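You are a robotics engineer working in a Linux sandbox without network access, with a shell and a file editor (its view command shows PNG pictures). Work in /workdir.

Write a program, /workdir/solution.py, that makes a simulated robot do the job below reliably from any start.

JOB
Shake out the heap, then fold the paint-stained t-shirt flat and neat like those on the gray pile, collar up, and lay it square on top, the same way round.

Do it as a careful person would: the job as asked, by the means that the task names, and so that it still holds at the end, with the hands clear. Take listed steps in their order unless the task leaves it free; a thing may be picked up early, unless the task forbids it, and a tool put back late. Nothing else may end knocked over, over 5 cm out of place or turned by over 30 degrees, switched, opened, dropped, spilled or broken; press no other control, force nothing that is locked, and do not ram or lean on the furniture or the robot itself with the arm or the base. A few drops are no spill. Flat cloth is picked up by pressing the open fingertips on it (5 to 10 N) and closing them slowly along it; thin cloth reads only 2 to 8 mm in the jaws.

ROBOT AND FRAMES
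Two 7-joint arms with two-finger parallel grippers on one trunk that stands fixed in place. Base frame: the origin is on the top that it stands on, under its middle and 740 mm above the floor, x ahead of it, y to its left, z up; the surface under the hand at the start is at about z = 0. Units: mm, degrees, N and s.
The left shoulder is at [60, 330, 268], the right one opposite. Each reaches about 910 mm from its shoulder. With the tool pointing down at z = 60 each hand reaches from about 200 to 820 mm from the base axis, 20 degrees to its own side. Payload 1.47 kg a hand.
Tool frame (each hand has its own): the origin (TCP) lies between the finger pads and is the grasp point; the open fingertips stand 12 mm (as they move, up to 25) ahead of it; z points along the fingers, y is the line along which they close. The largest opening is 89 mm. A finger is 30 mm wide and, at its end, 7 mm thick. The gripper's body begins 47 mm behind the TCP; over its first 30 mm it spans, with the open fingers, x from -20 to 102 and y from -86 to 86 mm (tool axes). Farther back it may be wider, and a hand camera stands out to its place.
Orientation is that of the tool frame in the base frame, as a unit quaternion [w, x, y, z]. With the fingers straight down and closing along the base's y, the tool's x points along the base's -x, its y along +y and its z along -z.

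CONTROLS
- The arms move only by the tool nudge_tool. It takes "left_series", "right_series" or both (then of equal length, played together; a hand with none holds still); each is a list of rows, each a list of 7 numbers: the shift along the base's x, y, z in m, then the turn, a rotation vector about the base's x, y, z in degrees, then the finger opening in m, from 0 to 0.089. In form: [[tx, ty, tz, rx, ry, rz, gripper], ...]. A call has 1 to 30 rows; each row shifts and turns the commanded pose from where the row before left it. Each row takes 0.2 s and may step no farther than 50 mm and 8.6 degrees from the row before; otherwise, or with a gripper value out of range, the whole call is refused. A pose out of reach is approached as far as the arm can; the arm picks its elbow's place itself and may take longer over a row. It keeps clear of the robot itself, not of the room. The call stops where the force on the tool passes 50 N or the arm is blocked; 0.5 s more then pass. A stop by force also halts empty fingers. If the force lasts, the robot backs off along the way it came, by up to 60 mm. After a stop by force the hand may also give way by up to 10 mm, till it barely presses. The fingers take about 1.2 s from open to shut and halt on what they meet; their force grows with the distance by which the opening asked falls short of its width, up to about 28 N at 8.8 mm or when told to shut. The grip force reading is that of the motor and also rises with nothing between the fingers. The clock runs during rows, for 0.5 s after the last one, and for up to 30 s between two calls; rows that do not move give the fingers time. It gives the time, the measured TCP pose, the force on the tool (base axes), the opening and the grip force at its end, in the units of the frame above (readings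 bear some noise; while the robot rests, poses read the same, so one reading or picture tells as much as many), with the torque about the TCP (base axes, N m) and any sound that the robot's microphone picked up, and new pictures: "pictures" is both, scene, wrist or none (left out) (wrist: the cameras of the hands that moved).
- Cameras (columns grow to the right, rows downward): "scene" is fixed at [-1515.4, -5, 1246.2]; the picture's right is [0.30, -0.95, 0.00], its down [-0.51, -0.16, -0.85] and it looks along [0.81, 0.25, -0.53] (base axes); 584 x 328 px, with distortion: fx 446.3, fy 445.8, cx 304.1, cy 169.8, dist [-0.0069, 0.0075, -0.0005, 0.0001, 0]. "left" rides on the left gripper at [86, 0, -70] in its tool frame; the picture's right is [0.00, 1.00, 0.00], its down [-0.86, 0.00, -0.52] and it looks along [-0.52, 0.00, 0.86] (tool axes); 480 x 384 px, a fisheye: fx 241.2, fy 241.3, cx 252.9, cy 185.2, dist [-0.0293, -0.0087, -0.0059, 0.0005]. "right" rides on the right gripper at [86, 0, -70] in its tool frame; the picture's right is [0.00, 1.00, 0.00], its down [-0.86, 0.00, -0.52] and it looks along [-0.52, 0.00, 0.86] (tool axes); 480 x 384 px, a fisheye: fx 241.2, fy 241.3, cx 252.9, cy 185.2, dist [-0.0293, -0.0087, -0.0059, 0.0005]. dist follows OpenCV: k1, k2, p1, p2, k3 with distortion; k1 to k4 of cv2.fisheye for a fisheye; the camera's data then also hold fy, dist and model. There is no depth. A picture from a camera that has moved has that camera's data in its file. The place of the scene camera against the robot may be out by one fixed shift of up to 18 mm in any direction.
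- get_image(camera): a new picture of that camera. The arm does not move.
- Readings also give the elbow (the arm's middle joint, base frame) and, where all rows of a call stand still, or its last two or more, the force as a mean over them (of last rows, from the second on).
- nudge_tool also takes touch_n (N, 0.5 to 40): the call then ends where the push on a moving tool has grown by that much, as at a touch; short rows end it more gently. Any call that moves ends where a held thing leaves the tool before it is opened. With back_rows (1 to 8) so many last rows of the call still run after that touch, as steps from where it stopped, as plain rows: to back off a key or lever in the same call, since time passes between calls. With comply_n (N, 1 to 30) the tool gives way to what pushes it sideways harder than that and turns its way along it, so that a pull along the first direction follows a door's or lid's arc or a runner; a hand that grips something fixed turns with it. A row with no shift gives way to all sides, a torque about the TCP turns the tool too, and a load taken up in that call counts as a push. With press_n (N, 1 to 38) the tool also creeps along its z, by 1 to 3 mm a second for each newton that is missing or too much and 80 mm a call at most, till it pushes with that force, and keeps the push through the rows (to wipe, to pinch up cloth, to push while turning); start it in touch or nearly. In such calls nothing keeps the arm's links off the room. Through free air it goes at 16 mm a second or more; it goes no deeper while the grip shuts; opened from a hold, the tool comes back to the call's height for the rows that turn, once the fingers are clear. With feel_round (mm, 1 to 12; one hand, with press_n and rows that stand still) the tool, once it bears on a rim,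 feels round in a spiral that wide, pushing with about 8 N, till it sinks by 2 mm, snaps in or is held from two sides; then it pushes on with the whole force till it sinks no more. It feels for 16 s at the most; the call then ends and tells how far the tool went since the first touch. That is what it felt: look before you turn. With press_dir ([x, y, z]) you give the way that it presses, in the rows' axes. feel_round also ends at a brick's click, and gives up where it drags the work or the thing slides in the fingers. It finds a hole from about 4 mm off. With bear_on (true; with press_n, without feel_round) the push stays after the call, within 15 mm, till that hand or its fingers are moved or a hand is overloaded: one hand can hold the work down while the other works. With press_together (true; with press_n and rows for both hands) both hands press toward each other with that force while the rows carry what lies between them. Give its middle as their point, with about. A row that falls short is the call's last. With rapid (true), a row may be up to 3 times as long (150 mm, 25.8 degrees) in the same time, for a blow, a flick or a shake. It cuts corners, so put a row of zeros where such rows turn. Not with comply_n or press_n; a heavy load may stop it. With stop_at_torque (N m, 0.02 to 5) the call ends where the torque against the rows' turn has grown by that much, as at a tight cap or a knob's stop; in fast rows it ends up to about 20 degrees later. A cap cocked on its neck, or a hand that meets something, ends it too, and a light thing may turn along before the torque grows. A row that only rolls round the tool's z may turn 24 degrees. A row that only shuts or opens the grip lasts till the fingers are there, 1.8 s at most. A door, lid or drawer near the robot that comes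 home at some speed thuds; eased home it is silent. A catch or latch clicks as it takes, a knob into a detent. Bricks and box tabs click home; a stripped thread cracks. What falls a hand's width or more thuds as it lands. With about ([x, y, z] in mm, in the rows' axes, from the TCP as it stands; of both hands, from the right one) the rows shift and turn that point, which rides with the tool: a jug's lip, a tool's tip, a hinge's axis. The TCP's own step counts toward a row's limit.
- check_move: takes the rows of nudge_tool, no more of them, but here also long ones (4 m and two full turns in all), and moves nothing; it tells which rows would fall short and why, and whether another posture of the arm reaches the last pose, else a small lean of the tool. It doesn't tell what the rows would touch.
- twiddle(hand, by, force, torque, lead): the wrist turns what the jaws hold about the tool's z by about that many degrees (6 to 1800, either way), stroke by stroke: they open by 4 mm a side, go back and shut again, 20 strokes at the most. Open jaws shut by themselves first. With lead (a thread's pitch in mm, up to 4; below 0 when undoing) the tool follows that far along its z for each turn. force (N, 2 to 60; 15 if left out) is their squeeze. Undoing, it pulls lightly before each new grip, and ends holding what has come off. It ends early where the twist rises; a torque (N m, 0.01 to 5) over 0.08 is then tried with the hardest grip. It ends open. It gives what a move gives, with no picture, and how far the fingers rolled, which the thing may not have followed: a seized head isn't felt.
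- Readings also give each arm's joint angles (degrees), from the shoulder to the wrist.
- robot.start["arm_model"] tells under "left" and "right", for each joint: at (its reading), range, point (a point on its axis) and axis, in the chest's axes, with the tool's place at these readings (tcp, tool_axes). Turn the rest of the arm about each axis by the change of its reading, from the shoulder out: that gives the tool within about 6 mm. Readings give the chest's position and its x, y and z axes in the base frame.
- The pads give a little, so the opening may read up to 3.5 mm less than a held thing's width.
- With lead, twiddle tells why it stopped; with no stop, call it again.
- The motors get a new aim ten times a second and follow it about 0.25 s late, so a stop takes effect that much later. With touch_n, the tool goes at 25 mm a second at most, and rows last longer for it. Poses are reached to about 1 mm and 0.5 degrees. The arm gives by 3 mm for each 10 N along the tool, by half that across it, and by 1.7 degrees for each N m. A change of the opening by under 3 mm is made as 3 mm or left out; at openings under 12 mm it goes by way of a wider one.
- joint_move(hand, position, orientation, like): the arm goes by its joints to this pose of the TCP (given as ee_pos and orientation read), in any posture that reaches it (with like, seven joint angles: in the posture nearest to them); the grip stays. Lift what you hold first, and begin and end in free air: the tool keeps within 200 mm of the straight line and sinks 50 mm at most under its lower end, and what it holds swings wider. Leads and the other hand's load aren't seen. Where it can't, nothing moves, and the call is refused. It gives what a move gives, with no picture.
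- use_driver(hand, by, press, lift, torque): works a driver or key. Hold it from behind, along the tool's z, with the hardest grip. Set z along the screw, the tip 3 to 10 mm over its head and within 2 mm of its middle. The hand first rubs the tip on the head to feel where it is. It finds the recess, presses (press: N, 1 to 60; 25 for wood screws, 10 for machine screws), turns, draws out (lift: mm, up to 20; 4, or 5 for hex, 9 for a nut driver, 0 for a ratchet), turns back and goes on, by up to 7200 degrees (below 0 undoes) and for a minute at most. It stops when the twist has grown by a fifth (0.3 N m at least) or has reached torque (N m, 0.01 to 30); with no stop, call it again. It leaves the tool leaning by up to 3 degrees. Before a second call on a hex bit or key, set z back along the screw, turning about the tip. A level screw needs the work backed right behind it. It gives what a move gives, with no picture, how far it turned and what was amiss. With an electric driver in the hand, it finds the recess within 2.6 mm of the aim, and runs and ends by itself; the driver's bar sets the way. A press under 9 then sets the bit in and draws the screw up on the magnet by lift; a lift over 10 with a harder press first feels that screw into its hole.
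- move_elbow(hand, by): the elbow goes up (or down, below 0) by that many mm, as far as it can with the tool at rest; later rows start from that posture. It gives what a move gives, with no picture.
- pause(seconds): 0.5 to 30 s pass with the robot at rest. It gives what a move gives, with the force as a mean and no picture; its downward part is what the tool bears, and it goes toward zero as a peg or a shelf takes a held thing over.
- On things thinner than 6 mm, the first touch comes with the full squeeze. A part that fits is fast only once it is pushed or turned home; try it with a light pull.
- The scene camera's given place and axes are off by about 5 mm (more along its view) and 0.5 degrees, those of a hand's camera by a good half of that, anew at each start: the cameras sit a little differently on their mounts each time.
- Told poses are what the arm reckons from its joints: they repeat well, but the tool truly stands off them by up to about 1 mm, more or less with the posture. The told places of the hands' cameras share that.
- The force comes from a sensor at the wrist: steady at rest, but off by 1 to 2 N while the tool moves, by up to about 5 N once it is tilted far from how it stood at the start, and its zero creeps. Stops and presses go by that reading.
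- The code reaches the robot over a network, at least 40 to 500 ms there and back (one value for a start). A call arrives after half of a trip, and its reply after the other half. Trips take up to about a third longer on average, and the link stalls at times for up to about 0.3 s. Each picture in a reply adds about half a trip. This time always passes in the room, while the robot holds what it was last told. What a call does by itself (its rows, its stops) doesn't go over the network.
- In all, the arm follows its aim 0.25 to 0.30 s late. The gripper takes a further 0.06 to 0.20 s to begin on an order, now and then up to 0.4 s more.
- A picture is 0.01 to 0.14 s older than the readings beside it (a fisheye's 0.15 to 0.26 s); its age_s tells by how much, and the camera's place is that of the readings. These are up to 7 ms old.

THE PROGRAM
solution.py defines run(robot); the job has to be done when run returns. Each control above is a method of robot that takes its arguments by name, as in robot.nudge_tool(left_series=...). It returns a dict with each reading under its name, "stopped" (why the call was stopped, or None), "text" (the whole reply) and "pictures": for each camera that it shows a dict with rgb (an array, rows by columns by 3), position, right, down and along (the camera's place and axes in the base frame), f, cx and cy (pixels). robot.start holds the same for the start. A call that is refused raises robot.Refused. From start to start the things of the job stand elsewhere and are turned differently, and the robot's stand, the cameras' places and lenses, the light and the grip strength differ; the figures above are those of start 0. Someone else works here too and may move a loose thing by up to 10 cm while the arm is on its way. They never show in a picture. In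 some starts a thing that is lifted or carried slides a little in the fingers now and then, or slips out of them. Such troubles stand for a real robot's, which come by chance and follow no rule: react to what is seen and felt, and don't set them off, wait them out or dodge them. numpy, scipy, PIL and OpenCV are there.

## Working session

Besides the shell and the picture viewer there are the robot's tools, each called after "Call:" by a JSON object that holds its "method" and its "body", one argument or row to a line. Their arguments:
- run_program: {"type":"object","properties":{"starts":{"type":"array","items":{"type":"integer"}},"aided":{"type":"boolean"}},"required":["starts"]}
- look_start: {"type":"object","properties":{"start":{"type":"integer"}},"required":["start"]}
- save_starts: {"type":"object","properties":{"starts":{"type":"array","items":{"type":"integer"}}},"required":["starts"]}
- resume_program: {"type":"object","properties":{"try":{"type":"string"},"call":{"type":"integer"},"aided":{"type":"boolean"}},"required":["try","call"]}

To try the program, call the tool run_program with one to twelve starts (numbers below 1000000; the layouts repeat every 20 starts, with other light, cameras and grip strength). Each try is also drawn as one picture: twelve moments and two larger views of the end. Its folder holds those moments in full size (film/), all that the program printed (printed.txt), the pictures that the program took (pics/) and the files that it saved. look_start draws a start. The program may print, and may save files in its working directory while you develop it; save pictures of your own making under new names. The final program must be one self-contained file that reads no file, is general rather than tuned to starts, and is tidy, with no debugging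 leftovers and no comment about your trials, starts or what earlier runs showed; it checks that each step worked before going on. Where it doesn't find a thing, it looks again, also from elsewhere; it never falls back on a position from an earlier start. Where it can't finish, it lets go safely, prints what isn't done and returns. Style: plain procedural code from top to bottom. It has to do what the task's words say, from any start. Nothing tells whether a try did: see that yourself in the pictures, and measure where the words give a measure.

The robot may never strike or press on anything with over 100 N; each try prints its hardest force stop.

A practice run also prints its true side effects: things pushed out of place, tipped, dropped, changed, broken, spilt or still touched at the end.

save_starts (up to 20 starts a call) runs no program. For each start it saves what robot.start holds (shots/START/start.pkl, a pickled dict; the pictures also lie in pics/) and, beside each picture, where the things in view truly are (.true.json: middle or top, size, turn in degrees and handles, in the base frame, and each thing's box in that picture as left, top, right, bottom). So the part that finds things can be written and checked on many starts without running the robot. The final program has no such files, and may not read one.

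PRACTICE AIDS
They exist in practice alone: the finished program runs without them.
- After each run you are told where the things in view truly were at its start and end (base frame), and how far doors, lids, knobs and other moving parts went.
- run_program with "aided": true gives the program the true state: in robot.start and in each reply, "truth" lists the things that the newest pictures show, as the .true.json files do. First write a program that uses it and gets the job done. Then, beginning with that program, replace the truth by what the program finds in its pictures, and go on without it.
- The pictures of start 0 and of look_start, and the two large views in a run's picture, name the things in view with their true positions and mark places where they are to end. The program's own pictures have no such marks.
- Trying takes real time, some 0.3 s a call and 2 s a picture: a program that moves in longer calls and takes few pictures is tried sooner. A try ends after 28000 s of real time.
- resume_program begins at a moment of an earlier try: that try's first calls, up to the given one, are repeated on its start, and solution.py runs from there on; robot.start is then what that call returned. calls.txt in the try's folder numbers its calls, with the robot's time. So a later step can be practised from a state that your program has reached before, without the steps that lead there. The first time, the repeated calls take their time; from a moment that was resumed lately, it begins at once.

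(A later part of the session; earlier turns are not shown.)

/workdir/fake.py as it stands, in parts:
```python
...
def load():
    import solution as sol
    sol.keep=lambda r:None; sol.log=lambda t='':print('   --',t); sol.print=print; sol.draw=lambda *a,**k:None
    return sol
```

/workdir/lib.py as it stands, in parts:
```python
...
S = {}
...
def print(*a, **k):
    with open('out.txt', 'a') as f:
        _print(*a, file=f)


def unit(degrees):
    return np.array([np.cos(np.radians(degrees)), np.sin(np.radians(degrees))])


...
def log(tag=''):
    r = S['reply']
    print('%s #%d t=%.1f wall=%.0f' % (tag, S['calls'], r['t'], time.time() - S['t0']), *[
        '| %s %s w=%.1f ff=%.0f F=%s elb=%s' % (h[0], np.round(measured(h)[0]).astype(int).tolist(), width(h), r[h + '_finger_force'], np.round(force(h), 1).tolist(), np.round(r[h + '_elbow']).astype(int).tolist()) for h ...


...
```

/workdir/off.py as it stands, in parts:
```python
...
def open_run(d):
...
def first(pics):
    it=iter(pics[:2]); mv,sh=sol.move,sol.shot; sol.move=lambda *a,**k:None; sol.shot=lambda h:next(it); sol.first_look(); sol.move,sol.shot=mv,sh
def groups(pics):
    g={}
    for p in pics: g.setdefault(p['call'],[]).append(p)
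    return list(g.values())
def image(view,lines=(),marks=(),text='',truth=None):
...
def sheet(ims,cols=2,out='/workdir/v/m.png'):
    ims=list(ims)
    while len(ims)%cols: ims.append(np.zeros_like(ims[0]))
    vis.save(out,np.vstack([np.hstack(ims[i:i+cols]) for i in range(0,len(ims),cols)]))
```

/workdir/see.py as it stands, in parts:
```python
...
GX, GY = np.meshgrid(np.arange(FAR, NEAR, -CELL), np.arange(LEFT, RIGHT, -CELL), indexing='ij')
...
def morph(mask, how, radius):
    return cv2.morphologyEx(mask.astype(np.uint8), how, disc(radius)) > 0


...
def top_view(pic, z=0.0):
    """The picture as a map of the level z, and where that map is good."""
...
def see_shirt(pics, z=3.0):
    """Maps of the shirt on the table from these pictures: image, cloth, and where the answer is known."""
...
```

View /workdir/v/m.png

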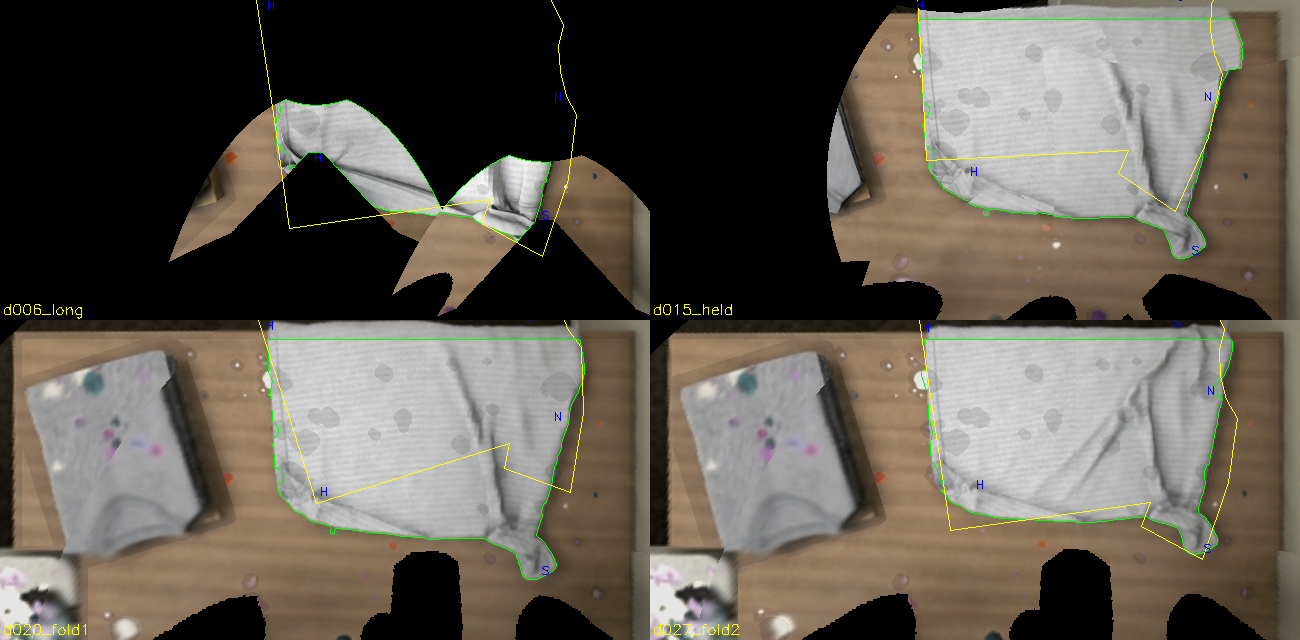

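```bash
cd /workdir; python - <<'E'
import json
L=[json.loads(l) for l in open('runs/011_start10/log.jsonl')]
for e in L:
    if e['call'] in (2,3,7,28):
        print(e['call'], e['text'][:1500].split('truth')[0]); print({k:v for k,v in e.items() if k not in ('text','truth') and not k.startswith(('left','right','chest'))}); print()
E
cat a1.py
```

```text
2 t: 105.7
left_ee_pos: [379.5, 148.7, 50.6]
left_orientation: [0.0, 1.0, -0.002, -0.001]
left_wrist_force: [-0.6, -1.9, -0.5]
left_wrist_torque: [-0.03, -0.04, 0.0]
left_gripper_width: 6.3
left_finger_force: 10.4
left_joint angles: [38.3, 1.2, -8.7, 150.0, 0.4, 29.0, 29.1]
left_elbow: [109.9, 300.0, 559.9]
right_ee_pos: [260.2, -310.5, 59.2]
right_orientation: [-0.002, 1.0, -0.001, 0.002]
right_wrist_force: [0.8, 1.9, 0.1]
right_wrist_torque: [0.06, -0.07, -0.02]
right_gripper_width: 3.5
right_finger_force: 24.4
right_joint angles: [-8.7, -42.0, 23.7, 181.0, 24.5, 40.9, -9.4]
right_elbow: [-95.0, -285.0, 518.1]
left joints allow a turn about the tool's z of: [200.0, -140.0]
right joints allow a turn about the tool's z of: [0.0, -170.0]
chest position: [-0.1, 0.0, 267.9]
chest axes: [[1.0, 0.0, 0.0], [0.0, 1.0, 0.0], [0.0, 0.0, 1.0]]
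{'stopped': None, 't': 105.7, 'call': 2, 'pose': {'left': [380.0, 150.0, 50.0, 0.0, 0.0, 0.0, 0.0], 'right': [260.0, -310.0, 60.0, 0.0, 0.0, 0.0, 0.0]}}

3 t: 106.5
left_ee_pos: [380.1, 149.5, 38.9]
left_orientation: [0.0, 1.0, -0.002, -0.002]
left_wrist_force: [-0.5, -1.8, 1.1]
left_wrist_torque: [-0.08, 0.0, 0.0]
left_gripper_width: 6.3
left_finger_force: 10.5
left_joint angles: [38.1, 3.4, -8.6, 150.0, 1.4, 26.8, 28.2]
left_elbow: [118.9, 292.9, 556.7]
right_ee_pos: [260.5, -310.2, 59.2]
right_orientation: [-0.001, 1.0, -0.001, 0.001]
right_wrist_force: [1.0, 2.1, 0.0]
right_wrist_torque: [0.04, -0.05, -0.01]
right_gripper_width: 3.5
right_finger_force: 23.9
right_joint angles: [-8.7, -41.8, 23.8, 180.9, 24.5, 40.9, -9.3]
right_elbow: [-95.0, -285.0, 518.1]
right hand out of reach, approached as far as the arm can: row 1 (row 1: the arm would meet the robot's body; short by 17.0 mm and 0.0 degrees)
left joints allow a turn about the tool's z of: [200.0, -150.0]
right joints allow a turn about the tool's z of: [0.0, -170.0]
chest position: [-0.1, 0.0, 267.9]
chest axes: [[1.0, 0.0, 0.0], [0.0, 1.0, 0.0], [0.0, 0.0, 1.0]]
{'stopped': None, 't': 106.5, 'call': 3, 'pose': {'left': [430.0, 130.0, 500.0, 0.0, 12.0, 0.0, 60.0], 'right': [430.0, -270.0, 500.0, 0.0, 12.0, 0.0, 60.0]}}

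7 t: 108.4
left_ee_pos: [324.8, 164.9, 89.2]
left_orientation: [0.0, 0.999, -0.001, 0.052]
left_wrist_force: [-0.2, -0.1, 0.2]
left_wrist_torque: [0.01, -0.02, 0.01]
left_gripper_width: 59.5
left_finger_force: 0.1
left_joint angles: [40.1, -19.4, -7.8, 163.5, -11.3, 31.1, 41.9]
left_elbow: [28.0, 365.9, 562.2]
right_ee_pos: [260.1, -310.3, 60.1]
right_orientation: [0.001, 1.0, -0.003, 0.0]
right_wrist_force: [-0.2, 0.0, 0.1]
right_wrist_torque: [0.0, -0.03, 0.0]
right_gripper_width: 59.5
right_finger_force: 0.2
right_joint angles: [-8.8, -42.0, 24.1, 180.8, 24.3, 41.2, -8.9]
right_elbow: [-94.8, -284.0, 518.0]
right hand out of reach, approached as far as the arm can: row 1 (row 1: the arm would meet the robot's body; short by 45.0 mm and 6.0 degrees)
left joints allow a turn about the tool's z of: [250.0, -190.0]
right joints allow a turn about the tool's z of: [0.0, -170.0]
chest position: [-0.1, 0.0, 267.9]
chest axes: [[1.0, 0.0, 0.0], [0.0, 1.0, 0.0], [0.0, 0.0, 1.0]]
{'stopped': None, 't': 108.4, 'call': 7, 'pose': {'left': [269.5293091905616, 180.90501091389024, 120.0, 0.0, 0.0, 0.0, 0.0], 'right': [222.6391471279304, -294.8284361988183, 120.0, 0.0, 0.0, 0.0, 0.0]}}

28 t: 148.2
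left_ee_pos: [635.9, -327.3, 181.1]
left_orientation: [0.281, 0.927, 0.001, 0.248]
left_wrist_force: [-0.2, 0.0, 0.4]
left_wrist_torque: [-0.07, 0.04, 0.07]
left_gripper_width: 60.9
left_finger_force: 0.1
left_joint angles: [49.8, 77.8, -5.6, 20.7, 6.5, 37.6, 47.3]
left_elbow: [256.0, 106.0, 279.0]
left hand out of reach, approached as far as the arm can: row 9 (row 9: the arm is stretched; short by 47.0 mm and 3.0 degrees)
right_ee_pos: [450.7, -344.8, 137.7]
right_orientation: [-0.001, 1.0, -0.001, -0.003]
right_wrist_force: [0.1, 0.4, 0.3]
right_wrist_torque: [-0.05, 0.0, -0.01]
right_gripper_width: 60.5
right_finger_force: 0.0
right_joint angles: [-76.2, -23.6, 72.1, 139.6, 29.0, 52.2, -24.5]
right_elbow: [84.1, -217.9, 543.1]
left joints allow a turn about the tool's z of: [230.0, -130.0]
right joints allow a turn about the tool's z of: [230.0, -160.0]
chest position: [-0.1, 0.0, 267.9]
chest axes: [[1.0, 0.0, 0.0], [0.0, 1.0, 0.0], [0.0, 0.0, 1.0]]
stops so far: 1, the hardest at 57 N
{'stopped': None, 't': 148.2, 'stops so far': '1, the hardest at 57 N', 'call': 28, 'pose': {'left': [651.6151825442818, -360.0375002334618, 24.904024353974084, 0.0, 30.591798787927548, -35.68111330828895, 0.0], 'right': [451.3650959150118, -343.53652413972645, 25.0, 0.0, 0.0, 0.0, 0.0]}}

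import json, glob, numpy as np
from kin import *
import lib
np.set_printoptions(precision=0,suppress=True,linewidth=200)
for d in sorted(glob.glob('runs/005_*')):
    L=[r for r in map(json.loads,open(d+'/log.jsonl')) if 'right_joint angles' in r]
    prev=None
    for r in L:
        q=np.array(r['right_joint angles'])
        if prev is not None and np.abs(q-prev['right_joint angles']).max()<1: prev=r; continue
        p,T,P,A=fk('right',q,True)
        pred=''
        if prev is not None and not r['stopped']:
            a=np.array(prev['pose']['right']); b=np.array(r['pose']['right']); qq=np.array(prev['right_joint angles'])
            a[:3]=prev['right_ee_pos']
            for s in np.linspace(0,1,25)[1:]:
                c=a+(b-a)*s; qq,_,_=ik('right',c[:3],lib.turn_of(c),qq,n=6)
            pred=(qq-q)
        ax=A[3]*(-1 if A[3][1]>0 else 1)
        if d[-1] in '145' and (r['stopped'] or P[3][1]+130*ax[1]<-455) or d[-1] in '23':
            print(d[-1],r['call'],'STOP' if r['stopped'] else '    ',q,'elb',P[3],'ax',np.round(A[3]*100),'wr',P[4],'pred',pred)
        prev=r
```

```bash
cd /workdir; cat > t3.py <<'E'
import off, numpy as np, cv2, glob, json
from off import sol, S
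ims=[]
for d in sorted(glob.glob('runs/007_*'),key=lambda s:int(s.split('start')[1])):
    pics=off.open_run(d)
    row=[]
    for p in pics[:2]:
        v,seen=sol.top_view(p)
        tone=np.log(cv2.GaussianBlur(v,(0,0),1.0)+4); brown=0.5*tone[...,0]+tone[...,1]-1.5*tone[...,2]
        vals=brown[seen&sol.TABLE]; wood=np.median(vals[vals>np.percentile(vals,92)-0.15])
        w=(brown>wood-0.2)&seen&(v.sum(2)>0.45*np.median(v.sum(2)[seen&sol.TABLE]))
        far=[sol.GX[:,c][w[:,c]].max() if w[:,c].any() else 0 for c in range(w.shape[1])]
        ys=sol.GY[0]
        row.append([int(np.median([f for f,y in zip(far,ys) if abs(y-y0)<40])) for y0 in ((500,200) if p['hand']=='left' else (0,-300))])
        if p['hand']=='right':
            rt=[sol.GY[r][w[r]].min() if w[r].any() else 0 for r in range(w.shape[0])]
            row.append([int(np.median([f for f,x in zip(rt,sol.GX[:,0]) if abs(x-x0)<30])) for x0 in (300,450,600)])
    print(d,row,S['chest'])
for st in range(20):
    T=json.load(open('shots/%d/pics/000_scene.true.json'%st))['things']
    t=max((t for t in T if 'folded' in t['name']),key=lambda t:t['centre'][2]); h=[t for t in T if 'paint' in t['name']][0]
    c=np.array(t['centre'][:2]); a=t['yaw']-90; u=sol.unit(a); n=sol.unit(a+90)
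    print(st,c,a,'near right',np.round(c-186*u-143*n),'far right',np.round(c+186*u-143*n),'reach',np.round(np.linalg.norm(c+170*u-118*n-[60,-330])),'left near',np.round(np.linalg.norm(c-165*u+118*n-[60,330])),h['centre'])
E
python t3.py
```

```text
runs/007_start0 [[686, 686], [678, 700], [-518, -518, -518]] [1.000e-01 0.000e+00 2.681e+02]
runs/007_start1 [[682, 682], [676, 690], [-518, -506, -512]] [ 1.000e-01 -1.000e-01  2.679e+02]
runs/007_start2 [[684, 686], [678, 700], [-490, -490, -490]] [-0.00e+00 -1.00e-01  2.68e+02]
runs/007_start3 [[686, 684], [680, 686], [-492, -492, -490]] [ 1.000e-01 -1.000e-01  2.678e+02]
runs/007_start5 [[686, 686], [680, 700], [-516, -504, -518]] [-1.000e-01 -0.000e+00  2.678e+02]
runs/007_start6 [[680, 682], [682, 688], [-496, -496, -496]] [1.000e-01 1.000e-01 2.681e+02]
runs/007_start9 [[682, 682], [680, 688], [-496, -498, -498]] [1.00e-01 1.00e-01 2.68e+02]
runs/007_start10 [[680, 682], [680, 700], [-518, -518, -518]] [-1.000e-01  0.000e+00  2.679e+02]
runs/007_start11 [[686, 684], [680, 700], [-498, -498, -500]] [ 1.00e-01 -0.00e+00  2.68e+02]
runs/007_start13 [[680, 680], [680, 700], [-512, -518, -506]] [-1.000e-01 -1.000e-01  2.679e+02]
runs/007_start16 [[682, 682], [682, 700], [-518, -518, -518]] [0.000e+00 1.000e-01 2.682e+02]
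runs/007_start19 [[676, 680], [680, 694], [-496, -498, -496]] [-1.00e-01  0.00e+00  2.68e+02]
0 [423. 487.] -10.0 near right [215. 378.] far right [581. 314.] reach 843.0 left near 374.0 [230.0, 40.0, 40.0]
1 [412. 409.] 3.0 near right [234. 256.] far right [605. 276.] reach 822.0 left near 261.0 [230.0, 40.0, 40.0]
2 [413. 337.] 8.0 near right [249. 170.] far right [617. 221.] reach 786.0 left near 200.0 [230.0, 40.0, 40.0]
3 [413. 452.] 20.0 near right [287. 254.] far right [637. 381.] reach 915.0 left near 237.0 [230.0, 40.0, 40.0]
4 [444. 421.] -3.0 near right [251. 288.] far right [622. 268.] reach 830.0 left near 313.0 [230.0, 40.0, 40.0]
5 [425. 461.] 4.0 near right [249. 305.] far right [621. 331.] reach 874.0 left near 305.0 [230.0, 40.0, 40.0]
6 [428. 471.] 7.0 near right [261. 306.] far right [630. 352.] reach 895.0 left near 304.0 [230.0, 40.0, 40.0]
7 [422. 456.] 18.0 near right [289. 263.] far right [643. 377.] reach 917.0 left near 252.0 [230.0, 40.0, 40.0]
8 [402. 485.] -19.0 near right [180. 410.] far right [531. 289.] reach 797.0 left near 391.0 [230.0, 40.0, 40.0]
9 [463. 458.] 4.0 near right [287. 302.] far right [659. 328.] reach 896.0 left near 328.0 [230.0, 40.0, 40.0]
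10 [429. 507.] 16.0 near right [290. 318.] far right [647. 421.] reach 955.0 left near 303.0 [230.0, 40.0, 40.0]
11 [415. 498.] -10.0 near right [207. 389.] far right [573. 325.] reach 847.0 left near 378.0 [230.0, 40.0, 40.0]
12 [428. 362.] -3.0 near right [235. 229.] far right [606. 209.] reach 776.0 left near 263.0 [230.0, 40.0, 40.0]
13 [440. 365.] 14.0 near right [294. 181.] far right [655. 271.] reach 846.0 left near 221.0 [230.0, 40.0, 40.0]
14 [426. 440.] -9.0 near right [220. 328.] far right [587. 270.] reach 812.0 left near 336.0 [230.0, 40.0, 40.0]
15 [437. 470.] 12.0 near right [285. 291.] far right [649. 369.] reach 917.0 left near 292.0 [230.0, 40.0, 40.0]
16 [421. 405.] 2.0 near right [240. 256.] far right [612. 269.] reach 821.0 left near 268.0 [230.0, 40.0, 40.0]
17 [441. 502.] -11.0 near right [231. 397.] far right [596. 326.] reach 862.0 left near 400.0 [230.0, 40.0, 40.0]
18 [445. 473.] 2.0 near right [264. 324.] far right [636. 337.] reach 889.0 left near 334.0 [230.0, 40.0, 40.0]
19 [405. 369.] 9.0 near right [244. 199.] far right [611. 257.] reach 808.0 left near 209.0 [230.0, 40.0, 40.0]
```

```bash
cd /workdir; cat > t4.py <<'E'
import off, numpy as np, cv2, glob, json, sys
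from off import sol, S
def ribs(view, zone):
    inside = sol.morph(view['cloth'] & zone, cv2.MORPH_ERODE, 10)
    tone = np.log(view['image'].sum(2) + 12)
    fine = np.clip(tone - cv2.GaussianBlur(tone, (0, 0), 2.5), -0.02, 0.02) * cv2.GaussianBlur(inside.astype(np.float32), (0, 0), 2)
    power = cv2.GaussianBlur(np.fft.fftshift(np.abs(np.fft.fft2(fine, (768, 768))) ** 2), (0, 0), 2)
    angles, periods = np.arange(0, 180, 1.0), np.arange(8, 22, 0.2)
    u = sol.unit(angles)
    polar = cv2.remap(power.astype(np.float32), (384 + np.outer(u[0], 768 * sol.CELL / periods)).astype(np.float32), (384 - np.outer(u[1], 768 * sol.CELL / periods)).astype(np.float32), cv2.INTER_LINEAR)
    polar /= np.median(polar, 0)
    i, j = np.unravel_index(polar.argmax(), polar.shape)
    return angles[i], periods[j], polar.max(), polar
ims=[]
for d in sorted(glob.glob('runs/010_*'))+['runs/007_start1','runs/007_start3','runs/007_start6','runs/007_start9','runs/007_start13','runs/007_start16','runs/007_start19']:
    pics=off.open_run(d); off.first(pics)
    for g in off.groups(pics[2:])[2:]:
        view=sol.see_shirt(g)
        if view['cloth'].sum()*4<50000: continue
        a,p,s,polar=ribs(view,sol.GX>380)
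        print(d,g[0]['call'],a,round(p,1),round(s,1))
        ims.append(cv2.resize(off.image(view,lines=[np.array([[500,0]+150*sol.unit(a),[500,0]-150*sol.unit(a)])],text='%s %d %.0f %.1f %.0f'%(d[5:],g[0]['call'],a,p,s),truth=g[0]['truth']),None,fx=.7,fy=.7,interpolation=cv2.INTER_AREA))
off.sheet(ims[:24],4)
E
python t4.py | grep -v pile
```

```text
runs/010_start0 19 67.0 16.0 15.9
runs/010_start10 19 43.0 12.6 1004.4
runs/010_start10 26 8.0 12.6 1589.1
runs/010_start10 33 102.0 12.4 280.7
runs/010_start10 38 99.0 12.6 669.5
runs/010_start11 19 172.0 12.6 1080.2
runs/010_start2 19 47.0 12.6 485.9
runs/010_start2 26 161.0 12.4 39.9
runs/010_start2 31 165.0 12.2 873.1
runs/010_start5 21 100.0 11.8 159.4
runs/010_start5 27 105.0 12.8 1023.4
runs/010_start5 34 157.0 12.0 113.3
runs/010_start5 39 169.0 12.8 359.1
runs/007_start3 21 79.0 19.0 30.3
runs/007_start6 20 140.0 10.8 95.3
runs/007_start9 21 0.0 8.0 nan
runs/007_start13 21 84.0 10.2 26.0
runs/007_start16 20 61.0 10.8 61.2/workdir/t4.py:11: RuntimeWarning: invalid value encountered in divide
  polar /= np.median(polar, 0)
```

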